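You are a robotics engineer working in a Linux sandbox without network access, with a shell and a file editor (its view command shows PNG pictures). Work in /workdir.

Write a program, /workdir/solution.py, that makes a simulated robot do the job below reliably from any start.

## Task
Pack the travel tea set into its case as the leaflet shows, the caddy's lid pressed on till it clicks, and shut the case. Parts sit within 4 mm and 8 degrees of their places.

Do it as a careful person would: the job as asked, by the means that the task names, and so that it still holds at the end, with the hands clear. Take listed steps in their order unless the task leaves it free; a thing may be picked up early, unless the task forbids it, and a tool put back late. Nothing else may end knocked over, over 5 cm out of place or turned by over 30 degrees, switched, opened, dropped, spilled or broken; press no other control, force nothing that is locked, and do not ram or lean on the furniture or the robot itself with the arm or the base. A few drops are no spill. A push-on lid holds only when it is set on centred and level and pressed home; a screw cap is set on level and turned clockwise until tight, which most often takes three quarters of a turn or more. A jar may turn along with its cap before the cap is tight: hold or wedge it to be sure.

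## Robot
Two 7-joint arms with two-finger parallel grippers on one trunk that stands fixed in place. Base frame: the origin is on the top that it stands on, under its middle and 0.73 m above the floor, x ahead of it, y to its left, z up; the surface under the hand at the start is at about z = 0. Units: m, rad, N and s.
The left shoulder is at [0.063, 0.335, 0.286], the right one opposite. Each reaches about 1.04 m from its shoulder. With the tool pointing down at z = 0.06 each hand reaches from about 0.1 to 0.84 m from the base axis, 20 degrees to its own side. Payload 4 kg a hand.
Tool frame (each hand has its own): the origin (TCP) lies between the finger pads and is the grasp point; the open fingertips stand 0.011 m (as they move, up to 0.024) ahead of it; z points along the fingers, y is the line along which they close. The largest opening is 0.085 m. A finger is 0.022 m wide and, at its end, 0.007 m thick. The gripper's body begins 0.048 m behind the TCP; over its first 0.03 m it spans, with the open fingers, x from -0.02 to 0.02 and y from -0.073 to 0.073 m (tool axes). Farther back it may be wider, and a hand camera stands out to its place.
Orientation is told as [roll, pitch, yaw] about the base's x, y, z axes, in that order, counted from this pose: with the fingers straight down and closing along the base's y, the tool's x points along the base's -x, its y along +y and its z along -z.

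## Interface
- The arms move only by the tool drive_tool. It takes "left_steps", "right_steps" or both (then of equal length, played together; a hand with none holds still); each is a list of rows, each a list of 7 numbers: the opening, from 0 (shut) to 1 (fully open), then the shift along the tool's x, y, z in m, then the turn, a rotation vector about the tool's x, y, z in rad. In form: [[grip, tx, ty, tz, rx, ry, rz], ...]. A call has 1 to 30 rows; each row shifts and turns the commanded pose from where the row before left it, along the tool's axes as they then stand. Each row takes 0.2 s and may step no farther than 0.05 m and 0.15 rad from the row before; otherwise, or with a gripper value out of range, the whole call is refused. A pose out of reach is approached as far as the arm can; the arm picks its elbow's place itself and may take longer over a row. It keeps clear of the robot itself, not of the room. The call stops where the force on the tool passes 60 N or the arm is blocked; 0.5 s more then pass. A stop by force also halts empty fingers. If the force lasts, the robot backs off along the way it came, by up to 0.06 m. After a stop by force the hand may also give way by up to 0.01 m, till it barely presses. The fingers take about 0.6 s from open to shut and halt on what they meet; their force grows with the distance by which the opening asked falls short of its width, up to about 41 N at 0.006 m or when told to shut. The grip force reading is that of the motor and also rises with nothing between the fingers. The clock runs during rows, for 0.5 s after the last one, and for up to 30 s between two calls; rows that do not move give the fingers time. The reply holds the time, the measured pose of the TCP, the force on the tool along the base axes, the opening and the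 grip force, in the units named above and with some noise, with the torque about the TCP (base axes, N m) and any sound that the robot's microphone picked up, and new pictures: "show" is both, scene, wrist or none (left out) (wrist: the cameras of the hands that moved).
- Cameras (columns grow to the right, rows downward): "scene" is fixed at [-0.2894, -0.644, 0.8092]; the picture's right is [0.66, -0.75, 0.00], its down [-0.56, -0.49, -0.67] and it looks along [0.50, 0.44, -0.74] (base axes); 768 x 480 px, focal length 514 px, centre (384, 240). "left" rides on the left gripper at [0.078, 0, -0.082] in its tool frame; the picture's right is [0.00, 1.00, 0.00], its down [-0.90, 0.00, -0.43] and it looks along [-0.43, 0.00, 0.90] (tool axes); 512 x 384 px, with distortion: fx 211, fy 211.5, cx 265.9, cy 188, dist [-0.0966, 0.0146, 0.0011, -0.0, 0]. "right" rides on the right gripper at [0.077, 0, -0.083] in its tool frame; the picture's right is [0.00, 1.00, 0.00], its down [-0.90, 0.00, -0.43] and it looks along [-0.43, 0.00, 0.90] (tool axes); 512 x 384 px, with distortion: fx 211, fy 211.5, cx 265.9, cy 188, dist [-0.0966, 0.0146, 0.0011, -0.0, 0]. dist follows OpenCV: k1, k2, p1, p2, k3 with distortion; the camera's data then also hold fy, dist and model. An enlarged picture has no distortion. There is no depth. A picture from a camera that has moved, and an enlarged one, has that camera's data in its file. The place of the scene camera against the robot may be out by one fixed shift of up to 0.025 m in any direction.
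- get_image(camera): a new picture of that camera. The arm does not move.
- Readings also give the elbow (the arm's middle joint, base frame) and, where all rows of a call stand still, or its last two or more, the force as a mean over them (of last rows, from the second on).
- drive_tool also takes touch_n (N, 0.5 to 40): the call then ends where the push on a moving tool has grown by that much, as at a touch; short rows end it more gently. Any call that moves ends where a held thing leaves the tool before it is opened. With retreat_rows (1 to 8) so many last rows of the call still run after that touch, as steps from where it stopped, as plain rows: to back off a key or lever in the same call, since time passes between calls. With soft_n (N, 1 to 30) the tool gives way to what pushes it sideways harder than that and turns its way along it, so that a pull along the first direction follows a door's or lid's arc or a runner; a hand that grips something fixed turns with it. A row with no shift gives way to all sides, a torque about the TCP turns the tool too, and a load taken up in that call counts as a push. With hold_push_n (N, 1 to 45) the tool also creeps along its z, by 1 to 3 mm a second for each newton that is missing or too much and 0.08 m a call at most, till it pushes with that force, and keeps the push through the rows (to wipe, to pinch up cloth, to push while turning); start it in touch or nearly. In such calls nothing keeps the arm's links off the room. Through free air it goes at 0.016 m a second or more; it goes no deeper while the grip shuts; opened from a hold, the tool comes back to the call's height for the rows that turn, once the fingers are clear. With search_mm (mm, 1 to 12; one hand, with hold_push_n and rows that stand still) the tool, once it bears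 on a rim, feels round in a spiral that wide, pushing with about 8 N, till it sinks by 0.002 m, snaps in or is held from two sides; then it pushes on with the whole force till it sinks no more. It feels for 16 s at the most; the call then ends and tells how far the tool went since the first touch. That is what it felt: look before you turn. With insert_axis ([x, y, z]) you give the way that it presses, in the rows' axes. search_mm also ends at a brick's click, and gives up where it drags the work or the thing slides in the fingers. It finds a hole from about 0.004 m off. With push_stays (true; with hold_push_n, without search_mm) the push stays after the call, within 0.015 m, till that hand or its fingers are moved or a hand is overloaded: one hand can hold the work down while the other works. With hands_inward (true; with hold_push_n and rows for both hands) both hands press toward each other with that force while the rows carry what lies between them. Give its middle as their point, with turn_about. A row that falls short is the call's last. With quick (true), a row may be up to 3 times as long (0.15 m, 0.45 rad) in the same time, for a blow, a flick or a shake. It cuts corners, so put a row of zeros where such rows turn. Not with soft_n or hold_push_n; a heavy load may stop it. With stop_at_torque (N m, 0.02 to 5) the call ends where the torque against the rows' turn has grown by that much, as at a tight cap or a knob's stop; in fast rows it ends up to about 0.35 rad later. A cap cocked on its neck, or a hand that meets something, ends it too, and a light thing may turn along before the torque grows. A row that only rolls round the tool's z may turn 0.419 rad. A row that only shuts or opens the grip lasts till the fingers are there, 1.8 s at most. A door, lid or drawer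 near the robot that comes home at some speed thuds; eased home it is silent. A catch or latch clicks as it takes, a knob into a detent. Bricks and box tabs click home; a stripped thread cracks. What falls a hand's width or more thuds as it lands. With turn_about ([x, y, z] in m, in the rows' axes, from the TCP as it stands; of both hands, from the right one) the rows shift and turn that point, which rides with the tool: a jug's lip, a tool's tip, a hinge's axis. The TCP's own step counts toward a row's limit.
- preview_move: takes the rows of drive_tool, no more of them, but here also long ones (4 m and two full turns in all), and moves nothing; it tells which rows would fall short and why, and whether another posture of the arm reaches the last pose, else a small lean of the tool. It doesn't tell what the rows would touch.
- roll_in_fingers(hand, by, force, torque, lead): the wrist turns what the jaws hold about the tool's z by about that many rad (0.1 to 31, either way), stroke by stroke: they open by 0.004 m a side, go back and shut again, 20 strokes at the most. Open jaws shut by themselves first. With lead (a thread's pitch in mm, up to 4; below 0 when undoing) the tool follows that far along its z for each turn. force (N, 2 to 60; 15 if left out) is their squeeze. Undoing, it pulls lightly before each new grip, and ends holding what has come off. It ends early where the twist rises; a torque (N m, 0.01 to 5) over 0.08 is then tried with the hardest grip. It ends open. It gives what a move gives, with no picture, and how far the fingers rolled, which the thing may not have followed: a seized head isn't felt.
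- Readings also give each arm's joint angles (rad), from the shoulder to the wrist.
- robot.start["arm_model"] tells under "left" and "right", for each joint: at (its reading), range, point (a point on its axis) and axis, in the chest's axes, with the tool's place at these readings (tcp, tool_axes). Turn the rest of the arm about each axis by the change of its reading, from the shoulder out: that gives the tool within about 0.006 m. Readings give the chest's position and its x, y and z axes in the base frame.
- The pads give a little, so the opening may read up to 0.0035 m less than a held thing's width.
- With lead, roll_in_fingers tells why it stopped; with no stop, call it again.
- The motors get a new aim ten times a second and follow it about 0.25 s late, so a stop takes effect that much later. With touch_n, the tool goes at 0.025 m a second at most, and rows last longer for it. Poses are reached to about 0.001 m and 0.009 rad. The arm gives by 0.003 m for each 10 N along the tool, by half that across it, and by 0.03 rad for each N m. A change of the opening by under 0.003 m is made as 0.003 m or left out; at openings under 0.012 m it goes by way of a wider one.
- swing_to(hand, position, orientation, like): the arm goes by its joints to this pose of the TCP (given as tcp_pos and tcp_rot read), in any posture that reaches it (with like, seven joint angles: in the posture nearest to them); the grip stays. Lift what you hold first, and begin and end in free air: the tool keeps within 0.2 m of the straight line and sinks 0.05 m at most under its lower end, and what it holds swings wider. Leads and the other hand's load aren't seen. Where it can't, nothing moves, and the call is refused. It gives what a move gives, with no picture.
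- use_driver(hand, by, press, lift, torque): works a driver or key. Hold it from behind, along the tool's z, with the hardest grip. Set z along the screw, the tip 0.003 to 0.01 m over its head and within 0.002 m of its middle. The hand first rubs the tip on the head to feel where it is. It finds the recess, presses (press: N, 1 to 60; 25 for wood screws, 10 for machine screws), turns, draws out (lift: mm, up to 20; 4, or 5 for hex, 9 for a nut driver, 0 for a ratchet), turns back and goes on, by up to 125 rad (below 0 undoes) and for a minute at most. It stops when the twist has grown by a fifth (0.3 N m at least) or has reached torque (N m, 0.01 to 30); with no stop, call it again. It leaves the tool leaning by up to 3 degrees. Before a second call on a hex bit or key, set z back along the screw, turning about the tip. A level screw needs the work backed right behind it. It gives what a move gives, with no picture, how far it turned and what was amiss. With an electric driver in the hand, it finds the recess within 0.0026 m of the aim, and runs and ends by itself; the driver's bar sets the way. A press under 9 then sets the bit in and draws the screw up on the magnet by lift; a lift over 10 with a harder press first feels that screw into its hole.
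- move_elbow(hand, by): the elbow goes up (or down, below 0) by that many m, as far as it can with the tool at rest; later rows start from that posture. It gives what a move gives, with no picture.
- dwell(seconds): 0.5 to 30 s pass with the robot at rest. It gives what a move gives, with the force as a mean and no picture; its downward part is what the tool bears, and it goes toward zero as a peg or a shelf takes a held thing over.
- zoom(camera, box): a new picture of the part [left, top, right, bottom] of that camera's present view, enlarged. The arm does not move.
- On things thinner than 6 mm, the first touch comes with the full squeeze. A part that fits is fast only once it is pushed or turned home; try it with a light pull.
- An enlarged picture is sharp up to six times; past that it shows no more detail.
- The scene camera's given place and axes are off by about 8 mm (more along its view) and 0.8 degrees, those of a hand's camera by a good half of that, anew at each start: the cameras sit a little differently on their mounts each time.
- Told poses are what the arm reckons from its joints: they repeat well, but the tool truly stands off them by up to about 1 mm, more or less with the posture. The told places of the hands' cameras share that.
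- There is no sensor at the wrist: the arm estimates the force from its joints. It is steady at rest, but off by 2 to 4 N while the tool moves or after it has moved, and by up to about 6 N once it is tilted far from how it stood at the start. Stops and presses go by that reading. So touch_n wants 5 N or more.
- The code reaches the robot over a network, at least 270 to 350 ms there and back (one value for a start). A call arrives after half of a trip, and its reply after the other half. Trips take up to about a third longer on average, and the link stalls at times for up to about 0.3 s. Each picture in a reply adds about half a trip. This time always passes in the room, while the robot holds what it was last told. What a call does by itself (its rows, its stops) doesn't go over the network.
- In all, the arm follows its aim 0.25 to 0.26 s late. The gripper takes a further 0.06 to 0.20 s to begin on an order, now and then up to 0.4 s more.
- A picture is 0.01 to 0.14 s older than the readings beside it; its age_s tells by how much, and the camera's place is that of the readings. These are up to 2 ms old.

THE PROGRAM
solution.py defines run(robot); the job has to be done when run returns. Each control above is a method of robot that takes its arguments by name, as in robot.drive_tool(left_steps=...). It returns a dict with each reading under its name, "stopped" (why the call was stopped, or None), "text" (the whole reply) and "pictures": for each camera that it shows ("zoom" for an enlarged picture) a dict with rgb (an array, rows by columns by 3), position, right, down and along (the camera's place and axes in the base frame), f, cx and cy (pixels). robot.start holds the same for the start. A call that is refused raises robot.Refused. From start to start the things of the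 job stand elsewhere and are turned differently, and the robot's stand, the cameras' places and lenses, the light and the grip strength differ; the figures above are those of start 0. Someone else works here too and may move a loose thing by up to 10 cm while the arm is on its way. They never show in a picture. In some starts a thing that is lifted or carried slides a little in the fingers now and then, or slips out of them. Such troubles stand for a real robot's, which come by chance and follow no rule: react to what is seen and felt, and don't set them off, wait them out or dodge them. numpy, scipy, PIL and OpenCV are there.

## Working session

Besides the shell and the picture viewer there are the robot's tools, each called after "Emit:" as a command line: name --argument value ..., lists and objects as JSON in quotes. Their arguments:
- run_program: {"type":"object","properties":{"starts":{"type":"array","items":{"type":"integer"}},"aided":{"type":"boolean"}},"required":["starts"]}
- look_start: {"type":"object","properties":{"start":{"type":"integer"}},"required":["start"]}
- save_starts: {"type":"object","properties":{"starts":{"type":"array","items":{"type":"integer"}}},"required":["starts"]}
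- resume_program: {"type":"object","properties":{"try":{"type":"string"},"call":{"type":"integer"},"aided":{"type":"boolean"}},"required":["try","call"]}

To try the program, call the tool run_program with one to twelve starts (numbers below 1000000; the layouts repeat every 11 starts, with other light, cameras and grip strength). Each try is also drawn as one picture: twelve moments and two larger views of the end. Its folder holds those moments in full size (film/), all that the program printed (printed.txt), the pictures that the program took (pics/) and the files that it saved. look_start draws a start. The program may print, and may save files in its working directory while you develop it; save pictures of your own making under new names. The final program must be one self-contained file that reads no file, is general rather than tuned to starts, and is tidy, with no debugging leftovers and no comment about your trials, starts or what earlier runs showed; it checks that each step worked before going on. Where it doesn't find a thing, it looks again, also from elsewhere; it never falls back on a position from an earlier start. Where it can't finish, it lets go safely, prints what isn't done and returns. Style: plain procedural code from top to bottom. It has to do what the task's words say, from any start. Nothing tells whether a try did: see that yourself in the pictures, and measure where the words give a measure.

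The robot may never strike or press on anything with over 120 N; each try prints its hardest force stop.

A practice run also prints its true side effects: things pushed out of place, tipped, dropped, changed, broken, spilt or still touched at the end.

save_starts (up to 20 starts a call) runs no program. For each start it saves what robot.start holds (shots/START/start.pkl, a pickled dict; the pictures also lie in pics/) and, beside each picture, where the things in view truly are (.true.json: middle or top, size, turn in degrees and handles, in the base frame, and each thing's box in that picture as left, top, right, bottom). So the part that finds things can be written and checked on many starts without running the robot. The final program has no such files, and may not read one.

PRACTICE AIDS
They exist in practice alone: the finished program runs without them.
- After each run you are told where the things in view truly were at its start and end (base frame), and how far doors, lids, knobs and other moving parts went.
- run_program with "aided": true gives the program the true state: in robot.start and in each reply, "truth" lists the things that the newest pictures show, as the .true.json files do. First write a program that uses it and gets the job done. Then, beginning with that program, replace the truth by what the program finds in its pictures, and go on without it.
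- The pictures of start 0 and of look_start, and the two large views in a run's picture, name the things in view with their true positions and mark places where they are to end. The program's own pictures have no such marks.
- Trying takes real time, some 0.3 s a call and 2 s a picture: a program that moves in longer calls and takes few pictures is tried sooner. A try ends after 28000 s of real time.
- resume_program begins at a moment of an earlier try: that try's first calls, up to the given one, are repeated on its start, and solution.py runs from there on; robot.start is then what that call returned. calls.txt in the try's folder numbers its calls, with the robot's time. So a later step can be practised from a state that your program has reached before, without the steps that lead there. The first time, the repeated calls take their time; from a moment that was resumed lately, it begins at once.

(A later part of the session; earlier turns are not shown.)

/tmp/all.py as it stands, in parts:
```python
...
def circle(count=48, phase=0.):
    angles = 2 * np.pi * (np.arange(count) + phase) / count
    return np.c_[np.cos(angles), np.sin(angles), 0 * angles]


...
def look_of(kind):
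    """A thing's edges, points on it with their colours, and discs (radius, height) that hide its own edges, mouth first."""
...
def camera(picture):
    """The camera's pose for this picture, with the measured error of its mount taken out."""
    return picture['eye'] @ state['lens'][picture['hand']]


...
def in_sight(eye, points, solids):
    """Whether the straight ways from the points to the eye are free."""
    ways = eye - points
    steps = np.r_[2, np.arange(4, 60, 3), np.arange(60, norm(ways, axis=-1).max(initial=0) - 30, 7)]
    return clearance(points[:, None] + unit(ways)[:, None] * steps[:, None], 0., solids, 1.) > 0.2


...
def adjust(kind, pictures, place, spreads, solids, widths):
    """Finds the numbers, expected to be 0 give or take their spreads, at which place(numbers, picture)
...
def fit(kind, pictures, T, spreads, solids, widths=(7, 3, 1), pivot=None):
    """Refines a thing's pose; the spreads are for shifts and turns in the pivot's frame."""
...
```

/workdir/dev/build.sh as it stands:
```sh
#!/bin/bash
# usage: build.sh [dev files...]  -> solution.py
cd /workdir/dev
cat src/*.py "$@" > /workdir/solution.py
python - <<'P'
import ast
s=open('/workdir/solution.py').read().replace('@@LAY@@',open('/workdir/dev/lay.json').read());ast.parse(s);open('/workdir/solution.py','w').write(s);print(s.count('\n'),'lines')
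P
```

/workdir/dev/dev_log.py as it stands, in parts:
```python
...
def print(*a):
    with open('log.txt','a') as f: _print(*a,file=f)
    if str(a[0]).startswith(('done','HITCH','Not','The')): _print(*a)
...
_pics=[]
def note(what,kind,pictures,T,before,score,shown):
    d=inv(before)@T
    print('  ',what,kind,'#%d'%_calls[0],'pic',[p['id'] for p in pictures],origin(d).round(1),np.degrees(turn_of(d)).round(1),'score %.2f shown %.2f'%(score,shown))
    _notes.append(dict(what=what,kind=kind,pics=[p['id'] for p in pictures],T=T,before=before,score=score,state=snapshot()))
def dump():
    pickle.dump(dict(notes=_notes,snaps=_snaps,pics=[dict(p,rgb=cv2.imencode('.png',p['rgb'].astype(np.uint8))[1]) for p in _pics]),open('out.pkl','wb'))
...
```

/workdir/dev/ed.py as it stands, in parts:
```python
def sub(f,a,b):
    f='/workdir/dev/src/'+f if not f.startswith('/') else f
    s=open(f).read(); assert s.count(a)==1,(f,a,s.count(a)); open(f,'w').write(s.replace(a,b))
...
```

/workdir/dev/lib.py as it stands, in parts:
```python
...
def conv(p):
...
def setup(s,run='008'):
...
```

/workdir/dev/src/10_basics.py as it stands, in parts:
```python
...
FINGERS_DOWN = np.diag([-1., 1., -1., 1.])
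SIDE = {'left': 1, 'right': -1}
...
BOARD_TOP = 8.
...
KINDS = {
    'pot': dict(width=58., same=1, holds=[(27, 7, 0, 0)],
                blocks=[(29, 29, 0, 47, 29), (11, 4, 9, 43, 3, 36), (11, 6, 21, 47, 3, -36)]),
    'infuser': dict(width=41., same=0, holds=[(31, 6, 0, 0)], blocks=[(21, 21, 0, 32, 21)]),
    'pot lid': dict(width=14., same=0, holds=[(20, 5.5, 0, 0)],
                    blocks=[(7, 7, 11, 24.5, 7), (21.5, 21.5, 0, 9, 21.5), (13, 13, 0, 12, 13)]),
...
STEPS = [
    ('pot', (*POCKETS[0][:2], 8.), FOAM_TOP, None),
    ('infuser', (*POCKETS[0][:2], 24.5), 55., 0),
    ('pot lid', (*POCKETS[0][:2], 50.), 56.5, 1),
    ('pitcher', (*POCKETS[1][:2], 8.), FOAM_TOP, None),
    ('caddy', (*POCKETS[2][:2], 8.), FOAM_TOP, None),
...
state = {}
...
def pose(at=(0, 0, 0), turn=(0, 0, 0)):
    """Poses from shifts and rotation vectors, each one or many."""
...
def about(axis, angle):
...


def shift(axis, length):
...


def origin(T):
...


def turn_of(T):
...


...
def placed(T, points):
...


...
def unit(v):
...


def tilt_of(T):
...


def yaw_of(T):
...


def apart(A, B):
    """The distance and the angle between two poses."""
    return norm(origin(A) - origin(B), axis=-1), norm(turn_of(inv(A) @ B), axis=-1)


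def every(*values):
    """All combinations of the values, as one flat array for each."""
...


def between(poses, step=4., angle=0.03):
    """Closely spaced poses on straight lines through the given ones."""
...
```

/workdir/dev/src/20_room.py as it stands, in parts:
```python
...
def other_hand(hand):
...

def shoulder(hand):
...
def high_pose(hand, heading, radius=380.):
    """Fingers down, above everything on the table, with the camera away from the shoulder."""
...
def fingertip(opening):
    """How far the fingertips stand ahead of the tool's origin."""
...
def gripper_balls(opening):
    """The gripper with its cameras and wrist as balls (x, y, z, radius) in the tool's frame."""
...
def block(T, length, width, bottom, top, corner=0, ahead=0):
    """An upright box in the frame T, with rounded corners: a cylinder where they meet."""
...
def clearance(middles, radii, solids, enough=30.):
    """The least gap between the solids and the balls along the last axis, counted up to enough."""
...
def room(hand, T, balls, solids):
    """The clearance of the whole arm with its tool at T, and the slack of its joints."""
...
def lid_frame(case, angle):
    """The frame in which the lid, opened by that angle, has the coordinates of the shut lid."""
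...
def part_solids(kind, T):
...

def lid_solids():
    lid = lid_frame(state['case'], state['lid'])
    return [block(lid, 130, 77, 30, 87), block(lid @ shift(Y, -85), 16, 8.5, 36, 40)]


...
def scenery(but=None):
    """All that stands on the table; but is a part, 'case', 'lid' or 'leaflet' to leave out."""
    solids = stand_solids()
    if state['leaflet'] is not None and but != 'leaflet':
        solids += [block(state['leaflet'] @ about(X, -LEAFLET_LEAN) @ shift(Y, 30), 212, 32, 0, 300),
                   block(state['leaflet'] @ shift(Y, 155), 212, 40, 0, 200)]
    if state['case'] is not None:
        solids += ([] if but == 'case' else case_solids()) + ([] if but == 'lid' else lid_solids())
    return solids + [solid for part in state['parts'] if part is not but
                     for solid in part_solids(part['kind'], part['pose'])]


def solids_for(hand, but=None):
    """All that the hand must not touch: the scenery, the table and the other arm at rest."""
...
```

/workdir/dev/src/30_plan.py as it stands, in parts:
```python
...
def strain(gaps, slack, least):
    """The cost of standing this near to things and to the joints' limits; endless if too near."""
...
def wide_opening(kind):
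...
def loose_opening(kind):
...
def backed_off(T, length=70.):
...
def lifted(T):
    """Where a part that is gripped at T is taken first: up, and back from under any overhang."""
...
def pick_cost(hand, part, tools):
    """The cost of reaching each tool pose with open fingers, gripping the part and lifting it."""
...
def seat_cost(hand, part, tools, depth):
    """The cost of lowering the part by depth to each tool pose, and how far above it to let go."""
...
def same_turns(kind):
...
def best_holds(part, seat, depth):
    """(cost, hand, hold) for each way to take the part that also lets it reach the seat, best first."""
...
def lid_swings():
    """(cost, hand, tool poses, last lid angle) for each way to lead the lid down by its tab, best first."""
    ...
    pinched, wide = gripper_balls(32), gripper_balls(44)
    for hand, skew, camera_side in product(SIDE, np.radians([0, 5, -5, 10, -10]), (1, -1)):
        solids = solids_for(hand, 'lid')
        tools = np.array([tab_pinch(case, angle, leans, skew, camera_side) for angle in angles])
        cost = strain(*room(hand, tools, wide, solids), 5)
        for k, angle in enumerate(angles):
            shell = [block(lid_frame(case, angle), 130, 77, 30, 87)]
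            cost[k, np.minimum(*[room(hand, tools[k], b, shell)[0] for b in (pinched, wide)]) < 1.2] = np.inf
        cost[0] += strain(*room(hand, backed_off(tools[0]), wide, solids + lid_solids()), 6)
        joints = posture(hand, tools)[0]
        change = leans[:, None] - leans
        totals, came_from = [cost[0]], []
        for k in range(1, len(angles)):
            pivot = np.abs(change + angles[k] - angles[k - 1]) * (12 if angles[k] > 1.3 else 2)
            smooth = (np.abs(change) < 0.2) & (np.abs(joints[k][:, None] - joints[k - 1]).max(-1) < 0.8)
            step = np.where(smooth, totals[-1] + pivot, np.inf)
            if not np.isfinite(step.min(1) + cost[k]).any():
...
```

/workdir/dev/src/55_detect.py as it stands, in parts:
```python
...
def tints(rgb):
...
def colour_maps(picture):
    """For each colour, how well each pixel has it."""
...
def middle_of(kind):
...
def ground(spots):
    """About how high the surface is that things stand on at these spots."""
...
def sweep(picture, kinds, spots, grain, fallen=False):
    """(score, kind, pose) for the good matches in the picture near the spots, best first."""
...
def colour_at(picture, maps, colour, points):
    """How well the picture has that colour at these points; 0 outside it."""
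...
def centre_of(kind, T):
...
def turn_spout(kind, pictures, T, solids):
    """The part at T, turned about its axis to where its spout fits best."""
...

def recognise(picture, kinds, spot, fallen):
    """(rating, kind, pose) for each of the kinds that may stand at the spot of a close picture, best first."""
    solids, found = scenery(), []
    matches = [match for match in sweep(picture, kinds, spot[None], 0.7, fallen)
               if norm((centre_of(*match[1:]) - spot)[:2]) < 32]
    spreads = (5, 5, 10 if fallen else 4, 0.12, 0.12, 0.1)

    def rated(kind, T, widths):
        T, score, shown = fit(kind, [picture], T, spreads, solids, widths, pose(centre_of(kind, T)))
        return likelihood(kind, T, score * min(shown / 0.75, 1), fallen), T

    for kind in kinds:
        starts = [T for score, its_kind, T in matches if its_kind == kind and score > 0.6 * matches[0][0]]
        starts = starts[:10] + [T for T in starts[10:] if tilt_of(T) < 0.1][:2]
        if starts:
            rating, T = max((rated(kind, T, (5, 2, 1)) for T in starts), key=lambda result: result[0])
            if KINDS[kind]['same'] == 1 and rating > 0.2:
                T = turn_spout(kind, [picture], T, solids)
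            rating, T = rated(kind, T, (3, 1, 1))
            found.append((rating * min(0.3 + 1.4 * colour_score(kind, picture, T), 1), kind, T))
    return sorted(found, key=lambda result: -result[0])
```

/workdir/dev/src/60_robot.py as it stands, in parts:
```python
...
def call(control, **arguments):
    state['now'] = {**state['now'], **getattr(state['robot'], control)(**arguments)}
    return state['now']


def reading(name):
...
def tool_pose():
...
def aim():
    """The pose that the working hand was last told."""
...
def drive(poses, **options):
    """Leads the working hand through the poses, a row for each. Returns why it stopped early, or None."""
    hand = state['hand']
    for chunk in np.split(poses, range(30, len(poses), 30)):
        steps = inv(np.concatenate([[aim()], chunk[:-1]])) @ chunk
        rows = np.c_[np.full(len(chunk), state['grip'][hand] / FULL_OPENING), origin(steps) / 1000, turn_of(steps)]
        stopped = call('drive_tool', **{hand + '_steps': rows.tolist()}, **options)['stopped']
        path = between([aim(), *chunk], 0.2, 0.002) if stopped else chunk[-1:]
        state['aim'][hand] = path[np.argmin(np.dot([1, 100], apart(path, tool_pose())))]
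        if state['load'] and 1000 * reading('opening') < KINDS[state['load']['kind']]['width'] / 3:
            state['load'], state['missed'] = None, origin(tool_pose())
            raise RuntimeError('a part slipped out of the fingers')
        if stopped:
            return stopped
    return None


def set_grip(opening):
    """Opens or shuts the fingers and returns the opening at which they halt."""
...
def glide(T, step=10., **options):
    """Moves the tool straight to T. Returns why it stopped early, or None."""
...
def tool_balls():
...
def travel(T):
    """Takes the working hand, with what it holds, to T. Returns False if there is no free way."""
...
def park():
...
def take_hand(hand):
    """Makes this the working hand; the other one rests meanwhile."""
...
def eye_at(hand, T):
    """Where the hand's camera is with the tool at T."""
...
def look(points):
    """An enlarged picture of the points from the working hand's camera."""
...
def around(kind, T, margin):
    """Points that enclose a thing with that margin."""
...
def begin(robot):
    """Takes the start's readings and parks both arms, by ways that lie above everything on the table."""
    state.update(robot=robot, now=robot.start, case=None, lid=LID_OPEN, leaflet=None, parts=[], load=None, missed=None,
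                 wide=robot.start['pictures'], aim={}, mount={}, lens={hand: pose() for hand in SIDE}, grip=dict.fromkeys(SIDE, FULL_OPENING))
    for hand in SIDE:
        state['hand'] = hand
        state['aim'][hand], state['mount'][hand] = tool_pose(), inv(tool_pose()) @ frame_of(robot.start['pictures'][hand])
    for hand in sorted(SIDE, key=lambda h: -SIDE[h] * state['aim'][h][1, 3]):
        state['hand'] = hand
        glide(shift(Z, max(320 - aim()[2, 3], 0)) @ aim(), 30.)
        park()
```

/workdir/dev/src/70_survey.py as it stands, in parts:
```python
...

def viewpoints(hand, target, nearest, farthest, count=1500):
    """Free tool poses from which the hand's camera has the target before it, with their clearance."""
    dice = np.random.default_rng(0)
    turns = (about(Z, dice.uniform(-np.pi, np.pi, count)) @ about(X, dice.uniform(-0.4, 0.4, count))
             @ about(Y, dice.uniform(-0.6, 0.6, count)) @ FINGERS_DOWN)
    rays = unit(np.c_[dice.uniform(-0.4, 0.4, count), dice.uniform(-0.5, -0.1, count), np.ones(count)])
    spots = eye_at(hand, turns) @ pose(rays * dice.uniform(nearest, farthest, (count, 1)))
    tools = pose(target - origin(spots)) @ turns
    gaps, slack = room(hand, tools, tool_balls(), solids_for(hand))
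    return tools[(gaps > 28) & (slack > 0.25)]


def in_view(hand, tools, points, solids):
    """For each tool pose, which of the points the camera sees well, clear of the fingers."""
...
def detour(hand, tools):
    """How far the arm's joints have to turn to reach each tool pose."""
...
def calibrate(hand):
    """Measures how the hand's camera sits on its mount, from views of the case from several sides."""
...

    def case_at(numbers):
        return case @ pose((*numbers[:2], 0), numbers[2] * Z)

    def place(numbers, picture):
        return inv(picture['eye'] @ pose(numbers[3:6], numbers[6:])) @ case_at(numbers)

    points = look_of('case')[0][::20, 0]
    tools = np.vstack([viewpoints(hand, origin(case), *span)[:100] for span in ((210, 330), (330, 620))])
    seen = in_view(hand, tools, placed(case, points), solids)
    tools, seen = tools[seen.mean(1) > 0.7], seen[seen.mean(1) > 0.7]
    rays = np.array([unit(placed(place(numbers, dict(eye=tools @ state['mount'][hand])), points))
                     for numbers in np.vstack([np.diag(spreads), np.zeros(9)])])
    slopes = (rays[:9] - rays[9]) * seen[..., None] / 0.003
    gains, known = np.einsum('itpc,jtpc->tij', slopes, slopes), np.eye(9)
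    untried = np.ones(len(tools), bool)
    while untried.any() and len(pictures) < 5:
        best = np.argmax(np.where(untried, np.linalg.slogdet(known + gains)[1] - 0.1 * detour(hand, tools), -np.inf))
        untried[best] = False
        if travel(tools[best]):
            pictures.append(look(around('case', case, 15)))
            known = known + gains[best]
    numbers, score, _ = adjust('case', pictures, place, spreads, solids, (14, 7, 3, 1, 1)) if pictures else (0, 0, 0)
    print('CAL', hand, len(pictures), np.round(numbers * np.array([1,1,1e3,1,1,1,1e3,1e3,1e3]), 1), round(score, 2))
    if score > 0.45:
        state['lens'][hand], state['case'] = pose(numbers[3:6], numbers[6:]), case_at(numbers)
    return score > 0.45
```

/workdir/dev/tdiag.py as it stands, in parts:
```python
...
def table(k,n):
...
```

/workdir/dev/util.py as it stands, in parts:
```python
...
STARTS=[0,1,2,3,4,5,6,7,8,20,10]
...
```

View /workdir/pics/a.png

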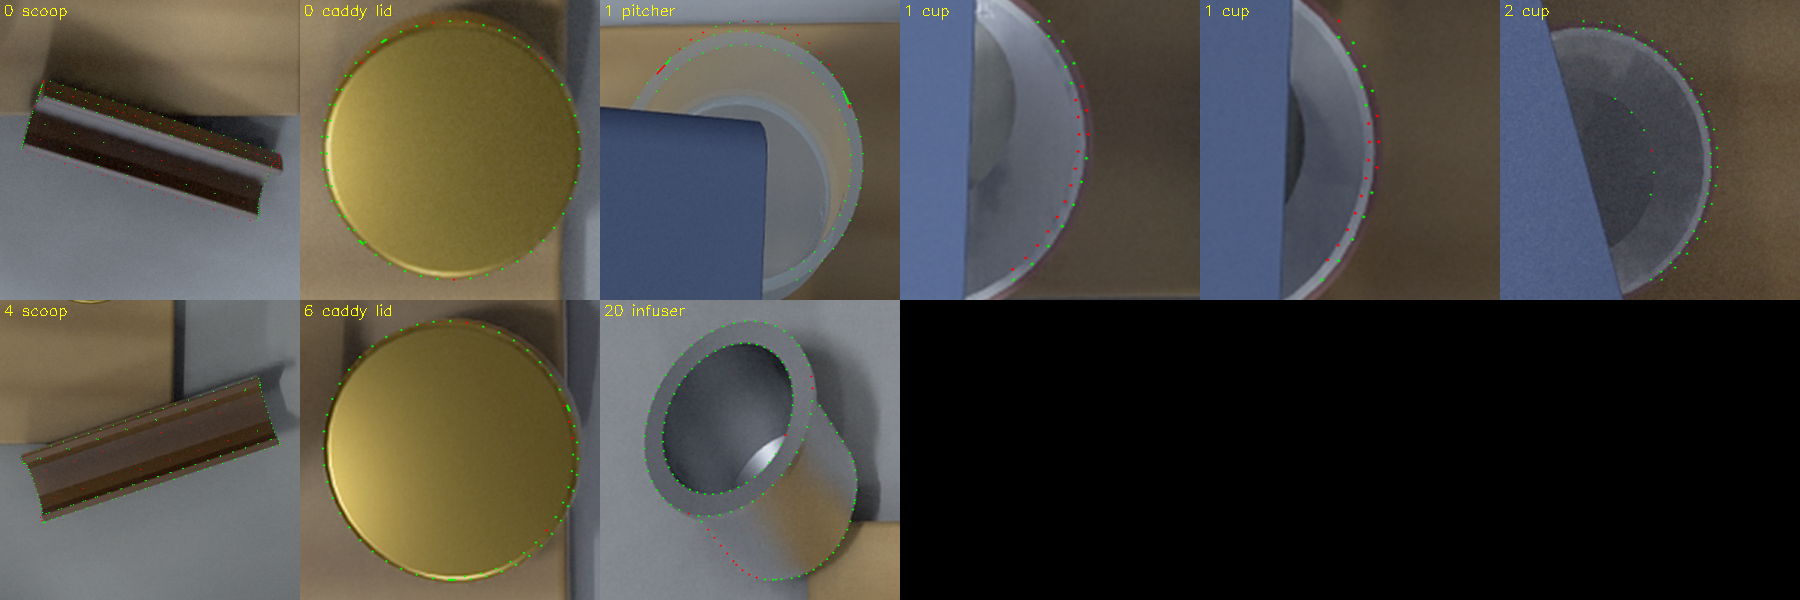

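```bash
cd /workdir/dev; python - <<'E'
from ed import *
sub('60_robot.py',"{**state['now'], **getattr","{**state['now'], 'heard': None, **getattr")
sub('60_robot.py',"state['load'], state['missed'] = None, origin(tool_pose())","state['load'], state['missed'] = None, (origin(tool_pose()), True)")
sub('60_robot.py',"""parts=[], load=None, missed=None,
                 wide=""","""parts=[], packed={}, load=None,
                 missed=(None, False), plain={}, white={}, calibrated=set(), wide=""")
sub('20_room.py',"""def lid_solids():
    lid = lid_frame(state['case'], state['lid'])""","""def lid_solids(case):
    lid = lid_frame(case, state['lid'])""")
sub('20_room.py',"else lid_solids())","else lid_solids(state['case']))")
sub('30_plan.py',"solids + lid_solids()","solids + lid_solids(case)")
sub('10_basics.py',"""def apart(A, B):""","""def levelled(T):
    \"\"\"The pose set flat on the table.\"\"\"
    return pose(origin(T) * [1, 1, 0], yaw_of(T) * Z)


def apart(A, B):""")
sub('55_detect.py','''def recognise(picture, kinds, spot, fallen):
    """(rating, kind, pose) for each of the kinds that may stand at the spot of a close picture, best first."""
    solids, found = scenery(), []
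''','''def recognise(picture, kinds, spot, fallen, known=None):
    """(rating, kind, pose) for each of the kinds that may stand at the spot of a close picture, best first.
    The part that is known to be there, if any, gives one more pose to begin from."""
    solids, found = scenery(known), []
''')
sub('55_detect.py',"< 0.1][:2]\n","< 0.1][:2] + ([known['pose']] if known else [])\n")
sub('70_survey.py',"""    gaps, slack = room(hand, tools, tool_balls(), solids_for(hand))
""","""    gaps, slack = room(hand, tools, tool_balls(), solids_for(hand) + [block(pose(), 2000, 2000, 0, 70)])
""")
sub('70_survey.py','"""Free tool poses from which the hand\'s camera has the target before it, with their clearance."""','"""Tool poses, well clear of everything, from which the hand\'s camera has the target before it."""')
sub('70_survey.py',"""def viewpoints(""","""CELLS = np.transpose(every(np.arange(40., 720, 40), np.arange(-880., 900, 40), [30.]))


def viewpoints(""")
sub('70_survey.py',"""case_at(numbers)
    return score > 0.45

""","""case_at(numbers)
        state['calibrated'].add(hand)


def overview(heading, radius):
    \"\"\"A wide picture of the table from high up, or None if the working hand can't get there.\"\"\"
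    hand = state['hand']
    if not travel(high_pose(hand, SIDE[hand] * heading, radius) @ about(Y, 0.1)):
        return None
    picture = look(placed(eye_at(hand, aim()), np.array([(-400., -340, 400), (400, 100, 400)])))
    tint = tints(picture['rgb'])[picture['rgb'][..., 1] > 40]
    state['white'].setdefault(hand, np.median(tint[norm(tint, axis=1) < 0.3], axis=0))
    return picture


def locate(kind, picture):
    \"\"\"The pose of the case or of the leaflet, if the picture and a closer one show it.\"\"\"
    for _, _, T in sweep(picture, [kind], CELLS, 2.4)[:2]:
        solids = lid_solids(T) if kind == 'case' else []
        T, score, shown = fit(kind, [look(around(kind, T, 25))], T, (8, 8, 5, 0.01, 0.01, 0.04), solids, (14, 7, 3, 2))
        note('locate', kind, [_pics[-1]], T, T, score, shown)
        if score > 0.4 and shown > 0.5:
            return levelled(T)
    return None


def find_landmarks():
    \"\"\"Finds the case and the leaflet from above. What is packed moves along with the case.\"\"\"
    hands = [state['hand']] if state['load'] else [state['hand'], other_hand(state['hand'])]
    found = {'case': None, 'leaflet': state['leaflet']}
    for views, hand in product(([(-0.3, 250)], [(-0.3, 420), (-0.8, 380), (0.4, 330)]), hands):
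        for view in views:
            wanted = [kind for kind in found if found[kind] is None]
            if wanted or hand not in state['white']:
                take_hand(hand)
                picture = overview(*view)
                found.update({kind: locate(kind, picture) for kind in wanted if picture})
    if found['case'] is None:
        raise RuntimeError('the case is not to be seen')
    shift_case(found['case'])
    state['leaflet'] = found['leaflet']


def shift_case(case):
    for part in state['packed'].values():
        part['pose'] = case @ inv(state['case']) @ part['pose']
    state['case'] = case


def missing():
    \"\"\"The kinds of which a part has yet to be found.\"\"\"
    known = [part['kind'] for part in state['parts'] + [state['load']] if part]
    return [kind for kind in KINDS if known.count(kind) < [step[0] for step in STEPS].count(kind)]


def best_view(worth):
    \"\"\"Takes a hand to where it sees the most of the cells' worth; returns which cells it sees there.\"\"\"
    cells = np.flatnonzero(worth > 0.03 * worth.max())
    nearby = np.exp(-(norm(CELLS[cells, None] - CELLS[cells], axis=-1) / 120) ** 2)
    peak = np.argmax(nearby @ worth[cells] * worth[cells] ** 0.5)
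    solids, views = scenery(), []
    for hand in SIDE:
        tools = viewpoints(hand, CELLS[cells[peak]], 330, 500)[:50]
        seen = in_view(hand, tools, CELLS[cells] - 15 * Z, solids)
        steep = unit(origin(eye_at(hand, tools))[:, None] - CELLS[cells])[..., 2]
        seen &= steep > 0.7
        gains = (seen * steep ** 2) @ worth[cells] / (1 + 0.15 * detour(hand, tools))
        views += [(gain, hand, tool, cells[its]) for gain, tool, its in zip(gains, tools, seen) if its[peak]]
    for _, hand, tool, seen in sorted(views, key=lambda view: -view[0])[:5]:
        take_hand(hand)
        if travel(tool):
            return seen, cells[peak]
    return cells[:0], cells[peak]


def note_plain(picture, cells):
    \"\"\"Keeps the cells round which the picture shows nothing but table, or nothing but board.\"\"\"
    maps = colour_maps(picture)
    for colour, height in (('grey', 0), ('wood', BOARD_TOP)):
        spots = CELLS[cells] * [1, 1, 0] + height * Z
        plain = colour_at(picture, maps, colour, spots[:, None] + np.vstack([18 * circle(8), 36 * circle(24)])).min(1) > 0.4
        state['plain'].update(zip(cells[plain], spots[plain]))


def inspect(picture, cells, fallen):
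    \"\"\"Takes a close look at each spot of the picture where a missing part seems to stand, and keeps what it finds.\"\"\"
    tried = []
    for score, kind, T in sweep(picture, missing(), CELLS[cells], 1., fallen):
        spot = centre_of(kind, T)
        if score < 0.36 or len(tried) == 8:
            break
        if kind not in missing() or any(norm((spot - other)[:2]) < 28 for other in tried):
            continue
        solids = scenery('case' if fallen else None)
        if clearance(spot[None], 0., solids) < (6 if fallen else 14) or not in_sight(origin(camera(picture)), spot[None], solids)[0]:
            continue
        tried.append(spot)
        close = look(spot + 62 * circle(8))
        for rating, kind, T in recognise(close, list(KINDS), spot, fallen)[:1]:
            note('found?', kind, [close], T, pose(), rating, score)
            if rating > 0.55 and kind in missing() and clearance(centre_of(kind, T)[None], 0., solids) > 6:
                state['parts'].append(dict(kind=kind, pose=T, packed=False, fallen=fallen))


def search():
    \"\"\"Looks for the missing parts from place after place, first where one was last, else near the known things.\"\"\"
    (last, fallen), unseen = state['missed'], np.ones(len(CELLS))
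    for _ in range(16):
        if not missing():
            state['missed'] = (None, False)
            return
        known = np.array([origin(T) for T in [state['case']] + [part['pose'] for part in state['parts']]])
        hope = np.exp(-norm(CELLS[:, None] - known, axis=-1).min(1) / 170)
        if last is not None:
            hope = 0.02 * hope + np.exp(-(norm((CELLS - last)[:, :2], axis=1) / 110) ** 2)
        hope *= clearance(CELLS[:, None] + (50 if fallen else -15) * Z, 0., scenery()) > 10
        seen, peak = best_view(hope * unseen)
        print('VIEW', state['hand'], origin(aim()).round(), CELLS[peak], len(seen), missing())
        rays = placed(inv(eye_at(state['hand'], aim())), CELLS[seen])
        flat = rays[:, :2] / rays[:, 2:]
        tiles = (np.abs(flat[:, None] - flat) * rays[:, None, 2:] < [150, 105]).all(-1)
        least = 0.25 * (tiles @ (hope * unseen)[seen]).max(initial=0)
        while missing() and len(seen) and (tiles @ (hope * unseen)[seen]).max() > least:
            cells = seen[tiles[np.argmax(tiles @ (hope * unseen)[seen])]]
            picture = look(np.vstack(CELLS[cells, None] + 55 * circle(4)))
            note_plain(picture, cells)
            inspect(picture, cells, fallen)
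            unseen[cells] *= 0.04
        unseen[norm(CELLS - CELLS[peak], axis=1) < 60] *= 1 if len(seen) else 0.04
    raise RuntimeError('not found: ' + ', '.join(missing()))

""")
E
cat > src/80_pack.py <<'E'
# ---------------------------------------------------------------- packing

def forget(part, fallen=False):
    """Strikes a part off the known ones, so that it is looked for again near where it was."""
    state['parts'] = [other for other in state['parts'] if other is not part]
    state['packed'] = {number: other for number, other in state['packed'].items() if other is not part}
    state['missed'] = (origin(part['pose']), fallen)


def held_solids():
    return part_solids(state['load']['kind'], tool_pose() @ state['load']['pose']) if state['load'] else []


def measure(part, pictures, spreads, widths=(7, 3, 1)):
    """Refines a standing part's pose. Returns False, leaving it as it was, if the pictures don't show it there."""
    kind, T = part['kind'], part['pose']
    T, score, shown = fit(kind, pictures, T, spreads, scenery(part) + held_solids(), widths, T @ middle_of(kind))
    note('measure', kind, pictures, T, part['pose'], score, shown)
    if score > 0.5:
        part['pose'] = T
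    return score > 0.5


def measure_case(pictures):
    """Refines the case's pose as the working hand sees it."""
    pictures = pictures + [look(around('case', state['case'], 10))]
    case, score, shown = fit('case', pictures, levelled(state['case']), (4, 4, 1, 0.003, 0.003, 0.02),
                             scenery('case') + held_solids())
    note('case', 'case', pictures, case, state['case'], score, shown)
    if score < 0.4:
        state['astray'] = True
        raise RuntimeError('the case is not where it was')
    shift_case(case)


def measure_load(picture):
    """Refines how the held part sits between the fingers. Returns False if the picture doesn't tell."""
    load, tool = state['load'], tool_pose()
    kind = load['kind']
    pads = tool @ shift(Z, fingertip(KINDS[kind]['width']) - 6)

    def tried(T):
        return fit(kind, [picture], T, (3, 0.5, 3, 0.03, 0.1, 0.06), [], (7, 3, 1, 1), pads)

    T, score, shown = tried(tool @ load['pose'])
    if score < 0.65:
        slides = pose(np.transpose(every((-7, 0, 7), [0], (-4, 5)))[:, None], np.outer((-0.6, -0.3, 0, 0.3, 0.6), Y))
        starts = pads @ slides.reshape(-1, 4, 4) @ inv(pads) @ tool @ load['pose']
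        T, score, shown = max([(T, score + 0.05, shown)] + [tried(start) for start in starts], key=lambda result: result[1])
    note('load', kind, [picture], T, tool @ load['pose'], score, shown)
    if score > 0.45:
        load['pose'] = inv(tool) @ T
    return score > 0.45


def seat_of(number):
    """Where the step's part is to stand, and how far it goes in below the rim."""
    _, spot, rim, host = STEPS[number]
    seat = state['case'] @ pose(spot)
    if host is not None:
        seat = pose((origin(state['packed'][host]['pose']) - origin(seat)) * [1, 1, 0]) @ seat
    return seat, rim - spot[2]


def nearest_turn(kind, T, like):
    """T, turned in a way that leaves the part the same, as near as may be to the other pose."""
    if KINDS[kind]['same'] == 0:
        return T @ about(Z, yaw_of(inv(T) @ like))
    turns = T @ same_turns(kind)
    return turns[np.argmin(apart(turns, like)[1])]


def look_again(part):
    """Measures a loose part anew from close by. Returns whether it stands much as it was thought to."""
    kind, before = part['kind'], part['pose']
    picture = look(around(kind, before, 22))
    rating, _, T = recognise(picture, [kind], centre_of(kind, before), part['fallen'], part)[0]
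    note('again', kind, [picture], nearest_turn(kind, T, before), before, rating, 1)
    if rating < 0.45:
        forget(part, part['fallen'])
        raise RuntimeError(f'the {kind} is not where it was')
    part['pose'] = nearest_turn(kind, T, before)
    distance, angle = apart(part['pose'], before)
    return distance < 8 and angle < 0.12


def grasp(part, hold):
    """Takes the part from where the hand stands backed off from it, and lifts it."""
    kind, tool = part['kind'], part['pose'] @ hold
    glide(backed_off(tool, 35))
    met = glide(tool, 5., touch_n=10)
    if (met or not measure(part, [look(around(kind, part['pose'], 10))], (1.5, 1.5, 1.5, 0.03, 0.03, 0.03), (3, 1))
            or abs(set_grip(0) - KINDS[kind]['width']) > 4):
        set_grip(wide_opening(kind))
        glide(backed_off(tool), 5.)
        forget(part, part['fallen'])
        raise RuntimeError(f'the {kind} could not be gripped')
    forget(part)
    seen = inv(tool_pose()) @ part['pose']
    state['load'] = dict(kind=kind, pose=shift(Y, -(seen @ hold)[1, 3]) @ seen)
    clear = shift(Z, 4 + 22 * (ground(origin(part['pose'])[None])[0] > BOARD_TOP)) @ tool
    glide(clear, 4.)
    glide(lifted(clear))


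def fetch(number):
    """Picks up a part for this step by the hold that best suits its seat, else by one that serves to set it aside."""
    kind, (seat, depth) = STEPS[number][0], seat_of(number)
    loose = [part for part in state['parts'] if part['kind'] == kind and not part['packed']]
    ways = [(*way, part) for part in loose for way in best_holds(part, seat, depth)]
    if not any(way[0] < 14 for way in ways):
        ways += [(cost + 12, *way, part) for part in loose for cost, *way in best_holds(part, None, 0)]
    for cost, hand, hold, part in sorted(ways, key=lambda way: way[0])[:12]:
        take_hand(hand)
        set_grip(wide_opening(kind))
        print('FETCH', kind, hand, round(cost, 1), round(np.degrees(tilt_of(part['pose'] @ hold))))
        if travel(backed_off(part['pose'] @ hold)):
            if look_again(part) and np.isfinite(pick_cost(hand, part, (part['pose'] @ hold)[None])[0]):
                grasp(part, hold)
            return
    raise RuntimeError(f'there is no way to take the {kind}')


def hover(seats, depth):
    """Carries the held part to above the best of these seats; returns that seat's number, or None."""
    load, hand = state['load'], state['hand']
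    tools = seats @ inv(load['pose'])
    costs = seat_cost(hand, load, tools, depth)[0] + 0.2 * detour(hand, tools)
    for best in np.argsort(costs)[:4]:
        if np.isfinite(costs[best]) and travel(shift(Z, depth + 16) @ tools[best]):
            return best
    return None


def let_go():
    """Opens the fingers, backs off, and returns the part as it was left."""
    kind, tool = state['load']['kind'], aim()
    part = dict(kind=kind, pose=tool_pose() @ state['load']['pose'], packed=False, fallen=False)
    state['parts'].append(part)
    state['load'] = None
    set_grip(loose_opening(kind))
    glide(backed_off(tool, 20), 5.)
    glide(backed_off(tool))
    return part


def steady(place):
    """Brings the held part down to the place in short steps. Returns the shift that makes up for the arm's mean error."""
    load, errors = state['load'], []
    for height in (9, 6, 3, 0):
        step = shift(Z, height) @ place
        glide(step @ inv(load['pose']), 5.)
        errors.append(origin(tool_pose() @ load['pose']) - origin(step))
    return pose(-np.mean(errors, axis=0))


def lower(seat, depth):
    """Lowers the held part into its seat. Returns False, with the part lifted again, if it catches."""
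    load = state['load']
    tool = seat @ inv(load['pose'])
    cost, drop = (values[0] for values in seat_cost(state['hand'], load, tool[None], depth))
    if drop > 10:
        return False
    told = steady(shift(Z, depth + 5) @ seat) @ tool
    print('   bias', (origin(told) - origin(tool)).round(1), np.degrees(turn_of(tool_pose() @ inv(tool))).round(1))
    glide(shift(Z, depth + 2.5) @ told)
    for _ in range(3):
        met = glide(shift(Z, drop + 0.5) @ told, 2.5, touch_n=12)
        height = tool_pose()[2, 3] - tool[2, 3]
        print('LOWER #%d' % _calls[0], load['kind'], 'drop', drop, 'left', round(height - drop, 1), bool(met), np.round(origin(tool_pose()) - origin(tool), 1), reading('wrist_force'))
        if height < drop + 3.5:
            return True
        if height > depth - 1.5:
            break
        glide(shift(Z, 2) @ aim())
    glide(shift(Z, depth + 16) @ told, 5.)
    return False


def press(spot, most):
    """Presses down on the spot with shut fingertips till something snaps home or the force is that many N.
    Returns whether a sound was heard."""
    hand, balls = state['hand'], gripper_balls(0)
    yaw, lean = every(np.radians(np.arange(0, 360, 15)), np.radians(np.arange(-32, 33, 8)))
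    tips = np.c_[-9 * np.sign(lean), 0 * lean, fingertip(0) + 0 * lean]
    tools = pose(spot) @ about(Z, yaw) @ about(Y, lean) @ FINGERS_DOWN @ pose(-tips)
    above = shift(Z, 22) @ tools
    costs = strain(*room(hand, shift(Z, 9) @ tools, balls[balls[:, 2] < -10], solids_for(hand)), 10)
    costs += strain(*room(hand, above, balls, solids_for(hand)), 8) + 10 * np.abs(lean) + 0.2 * detour(hand, above)
    set_grip(0)
    for best in np.argsort(costs)[:4]:
        if np.isfinite(costs[best]) and travel(above[best]):
            rest, heard = reading('wrist_force')[2], None
            glide(shift(Z, -10) @ tools[best], 2., touch_n=6)
            for _ in range(20):
                heard = heard or state['now']['heard']
                print('PRESS', np.round(origin(tool_pose()) - origin(tools[best]), 1), reading('wrist_force'), heard)
                if heard or reading('wrist_force')[2] - rest > most or glide(shift(Z, -1.5) @ aim(), 1.):
                    break
            heard = heard or state['now']['heard']
            glide(shift(Z, 25) @ above[best], 6.)
            return bool(heard)
    raise RuntimeError('there is no way to press from above')


def check_seated(number, part):
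    """Counts the step as done if a picture shows the part in its seat; else the part is loose again."""
    kind = part['kind']
    picture = look(around(kind, part['pose'], 30))
    if measure(part, [picture], (1.5, 1.5, 2, 0.03, 0.03, 0.05)):
        if kind == 'pitcher':
            part['pose'] = turn_spout(kind, [picture], part['pose'], scenery(part))
        seat = nearest_turn(kind, state['case'] @ pose(STEPS[number][1]), part['pose'])
        distance, angle = apart(part['pose'] @ middle_of(kind), seat @ middle_of(kind))
        off = inv(seat) @ part['pose']
        print('SEATED', kind, np.round(origin(off), 1), np.round(np.degrees(turn_of(off)), 1))
        if distance < 3.5 and angle < 0.12:
            part['packed'], state['packed'][number] = True, part
            return
    forget(part, True)
    raise RuntimeError(f'the {kind} does not sit in its place')


def deliver(number):
    """Puts the held part into its seat; one that can't get there as it is held is set aside."""
    load, host = state['load'], state['packed'].get(STEPS[number][3])
    kind, (seat, depth) = load['kind'], seat_of(number)
    best = hover(seat @ same_turns(kind), depth)
    for _ in range(0 if best is None else 4):
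        turn = same_turns(kind)[best]
        close = look(np.vstack([around(kind, T, 10) for T in (seat @ turn, tool_pose() @ load['pose'])]))
        if not measure_load(close):
            break
        measure_case([close])
        if host:
            measure(host, [close], (1, 1, 0.1, 0.005, 0.005, 0.01), (3, 1))
        seat = seat_of(number)[0]
        if lower(seat @ turn, depth):
            part = let_go()
            part['pose'] = seat @ turn
            return check_seated(number, part)
    set_aside(number)


def free_spots():
    """Plain spots between the known things, with room for a part and the fingers."""
    things = [shoulder(hand) for hand in SIDE] + [origin(state['case'])] + state['stood']
    hull = cv2.convexHull(np.float32(things)[:, :2])
    spots = np.array([spot for spot in state['plain'].values()
                      if cv2.pointPolygonTest(hull, spot[:2].tolist(), True) > -10]).reshape(-1, 3)
    return spots[clearance((spots + 22 * Z)[:, None], 0., scenery(), 55.) >= 55]


def set_aside(number):
    """Stands the held part on a free place from which it can be taken by a better hold."""
    load, (seat, depth) = state['load'], seat_of(number)
    here, spots, found = origin(tool_pose()), free_spots(), []
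    measure_load(look(around(load['kind'], tool_pose() @ load['pose'], 15)))
    turns = about(Z, yaw_of(seat) + np.arange(24) * np.pi / 12)
    while len(spots) and len(found) < 24 and not any(cost < 8 for cost, _ in found):
        spot = spots[np.argmin(norm(spots - here, axis=1) + norm(spots - origin(seat), axis=1))]
        spots = spots[norm(spots - spot, axis=1) > 70]
        places = pose(spot) @ turns
        costs = seat_cost(state['hand'], load, places @ inv(load['pose']), 8)[0]
        groups = np.arange(24).reshape(6 if KINDS[load['kind']]['same'] else 1, -1)
        for k in [group[np.argmin(costs[group])] for group in groups if np.isfinite(costs[group]).any()]:
            ways = best_holds(dict(load, pose=places[k]), seat, depth)
            found.append((costs[k] + ways[0][0] if ways else 1000 + costs[k], places[k]))
    for cost, place in sorted(found, key=lambda way: way[0])[:5]:
        if hover(place[None], 8) is not None:
            print('ASIDE', round(cost, 1), origin(place))
            measure_load(look(around(load['kind'], tool_pose() @ load['pose'], 15)))
            tool = place @ inv(load['pose'])
            glide(shift(Z, 14) @ tool)
            glide(tool, 2., touch_n=7)
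            let_go()
            return
    raise RuntimeError(f"there is no free place for the {load['kind']}")


def press_caddy_lid(number):
    """Presses the caddy's lid on till it clicks."""
    lid = state['packed'][number]
    state['clicked'] = press(origin(lid['pose'] @ shift(Z, 16)), 52)
    if not state['clicked']:
        raise RuntimeError("the caddy's lid did not click")


E
cat > src/85_shut.py <<'E'
# ---------------------------------------------------------------- shutting the case

def view_case():
    """Takes the working hand to where it has a good view into the case, and measures the case from there."""
    hand, case = state['hand'], state['case']
    tools = np.vstack([viewpoints(hand, origin(case), *span)[:40] for span in ((230, 330), (330, 550))])
    seen = in_view(hand, tools, placed(case, look_of('case')[0][::20, 0]), scenery('case'))
    costs = 0.05 * detour(hand, tools) + apart(tools, case)[0] / 1000 - seen.mean(1)
    if not any(travel(tools[best]) for best in np.argsort(costs)[:6]):
        raise RuntimeError('there is no view of the case')
    measure_case([])


def measure_lid(angles):
    """Finds the lid's angle, near one of those given, in a new picture. Returns False if it doesn't show there."""
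    picture = look(np.vstack([around('lid', lid_frame(state['case'], angle), 15) for angle in angles]))

    def tried(angle):
        numbers, score, shown = adjust('lid', [picture], lambda n, p: inv(camera(p)) @ lid_frame(
            state['case'] @ pose((*n[1:3], 0), n[3] * Z), angle + n[0]), (0.03, 2, 2, 0.01), scenery('lid'), (7, 3, 1))
        return score, angle + numbers[0], numbers, shown

    score, angle, numbers, shown = max(map(tried, angles), key=lambda result: result[0])
    note('lid', 'lid', [picture], lid_frame(state['case'] @ pose((*numbers[1:3], 0), numbers[3] * Z), angle), lid_frame(state['case'], 0), score, shown)
    if score > 0.4:
        state['lid'] = max(angle, 0)
    return score > 0.4


def swing_lid():
    """Pinches the lid's tab, leads the lid down onto its catch and lets go."""
    ways = lid_swings()
    if not ways:
        raise RuntimeError("there is no way to take the lid's tab")
    take_hand(ways[0][1])
    view_case()
    for number, part in list(state['packed'].items()):
        if not any(STEPS[later][3] == number for later in state['packed']):
            check_seated(number, part)
    set_grip(44)
    for cost, hand, tools, last in [way for way in lid_swings() if way[1] == state['hand']][:6]:
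        if travel(backed_off(tools[0])):
            print('SWING', hand, round(cost, 1), np.degrees(last))
            measure_lid([state['lid']])
            glide(backed_off(tools[0], 25))
            if glide(tools[0], 4., touch_n=8) or abs(set_grip(0) - 32) > 4:
                set_grip(44)
                glide(backed_off(tools[0]))
                raise RuntimeError("the lid's tab could not be gripped")
            met = drive(between(tools, 5., 0.05)[1:], touch_n=25)
            print('SWUNG', met, reading('wrist_force'), reading('opening'), state['now']['heard'])
            set_grip(44)
            state['lid'] = np.radians(2.5)
            glide(backed_off(aim(), 25), 5.)
            glide(shift(Z, 20) @ backed_off(aim(), 45))
            return
    raise RuntimeError("there is no way to the lid's tab")


def shut_case():
    if state['lid'] > 0.2:
        swing_lid()
    heard = press(origin(lid_frame(state['case'], state['lid']) @ pose((0, -62, 87))), 52)
    measure_lid([0, 0.04])
    print('SHUT', heard, np.degrees(state['lid']))
    state['shut'] = heard
    if not heard:
        raise RuntimeError('the catch did not click')


# ---------------------------------------------------------------- the job

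def next_move():
    """Does whatever is due next: finding things, a step of the leaflet, or shutting the case."""
    due = [number for number in range(len(STEPS)) if number not in state['packed']]
    lid_step = [step[0] for step in STEPS].index('caddy lid')
    if state['astray']:
        find_landmarks()
        state['astray'] = False
    elif len(state['calibrated']) < len(SIDE):
        calibrate(other_hand(state['hand']) if state['hand'] in state['calibrated'] else state['hand'])
    elif state['load']:
        deliver(due[0])
    elif missing():
        search()
        state['stood'] += [origin(part['pose']) for part in state['parts']]
    elif lid_step not in due and not state['clicked']:
        press_caddy_lid(lid_step)
    elif due:
        fetch(due[0])
    else:
        shut_case()


def run(robot):
    begin(robot)
    state.update(astray=True, clicked=False, shut=False, stood=[])
    work(robot)


def work(robot):
    done, rounds = 0, 0
    while not state['shut'] and rounds < 18:
        try:
            next_move()
        except (RuntimeError, robot.Refused) as hitch:
            print('HITCH #%d' % _calls[0], hitch)
        done, rounds = max(done, len(state['packed'])), 0 if len(state['packed']) > done else rounds + 1
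    park()


E
cat > dev_run2.py <<'E'
_run=run
def run(robot):
    try: _run(robot)
    finally:
        dump(); print('done',len(state['packed']),state.get('clicked'),state.get('shut'),'t',state['now']['time_s'],'calls',_calls[0],'pics',len(_pics))
E
./build.sh dev_log.py dev_run2.py
cat > t.py <<'E'
from lib import *
def white(ps):
    t=np.vstack([tints(p['rgb']).reshape(-1,2)[p['rgb'][...,1].ravel()>45] for p in ps]);return np.median(t[norm(t,axis=1)<0.3],0)
for s in STARTS[:6]:
    d=setup(s);ps=[conv(p) for p in d['pics'] if p['tag']=='survey']
    state['white']={h:white([p for p in ps if p['hand']==h]) for h in SIDE}
    tr=dict(case=state['case'],leaflet=state['leaflet']);state['case']=None;t0=time.time()
    for kind in tr:
        o=[]
        for p in ps:
            for sc,_,T in sweep(p,[kind],CELLS,2.4)[:1]:
                F,score,shown=fit(kind,[p],T,(8,8,5,.01,.01,.04),lid_solids(T) if kind=='case' else [],(14,7,3,2))
                o.append((round(float(sc),2),round(float(score),2),round(shown,2),round(float(apart(F,tr[kind])[0]),1),round(float(np.degrees(apart(F,tr[kind])[1])),1)))
        print(s,kind,o,'%.0fs'%(time.time()-t0))
E
python t.py
```

```text
1804 lines
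0 case [(0.86, 0.8, 0.92, 1.3, 0.2), (0.94, 0.62, 1.0, 0.9, 0.6), (0.32, 0.7, 0.52, 0.6, 0.2)] 6sTraceback (most recent call last):
  File "/workdir/dev/t.py", line 11, in <module>
    for sc,_,T in sweep(p,[kind],CELLS,2.4)[:1]:
                  ~~~~~^^^^^^^^^^^^^^^^^^^^
  File "/tmp/all.py", line 942, in sweep
    edges, marks = template(kind, picture, to_camera @ T @ inv(middle_of(kind)))
                   ~~~~~~~~^^^^^^^^^^^^^^^^^^^^^^^^^^^^^^^^^^^^^^^^^^^^^^^^^^^^^
  File "/tmp/all.py", line 915, in template
    edges = edges[np.linspace(0, len(edges) - 1, 72 if kind in KINDS else 150).astype(int)]
            ~~~~~^^^^^^^^^^^^^^^^^^^^^^^^^^^^^^^^^^^^^^^^^^^^^^^^^^^^^^^^^^^^^^^^^^^^^^^^^^
IndexError: index 0 is out of bounds for axis 0 with size 0
```

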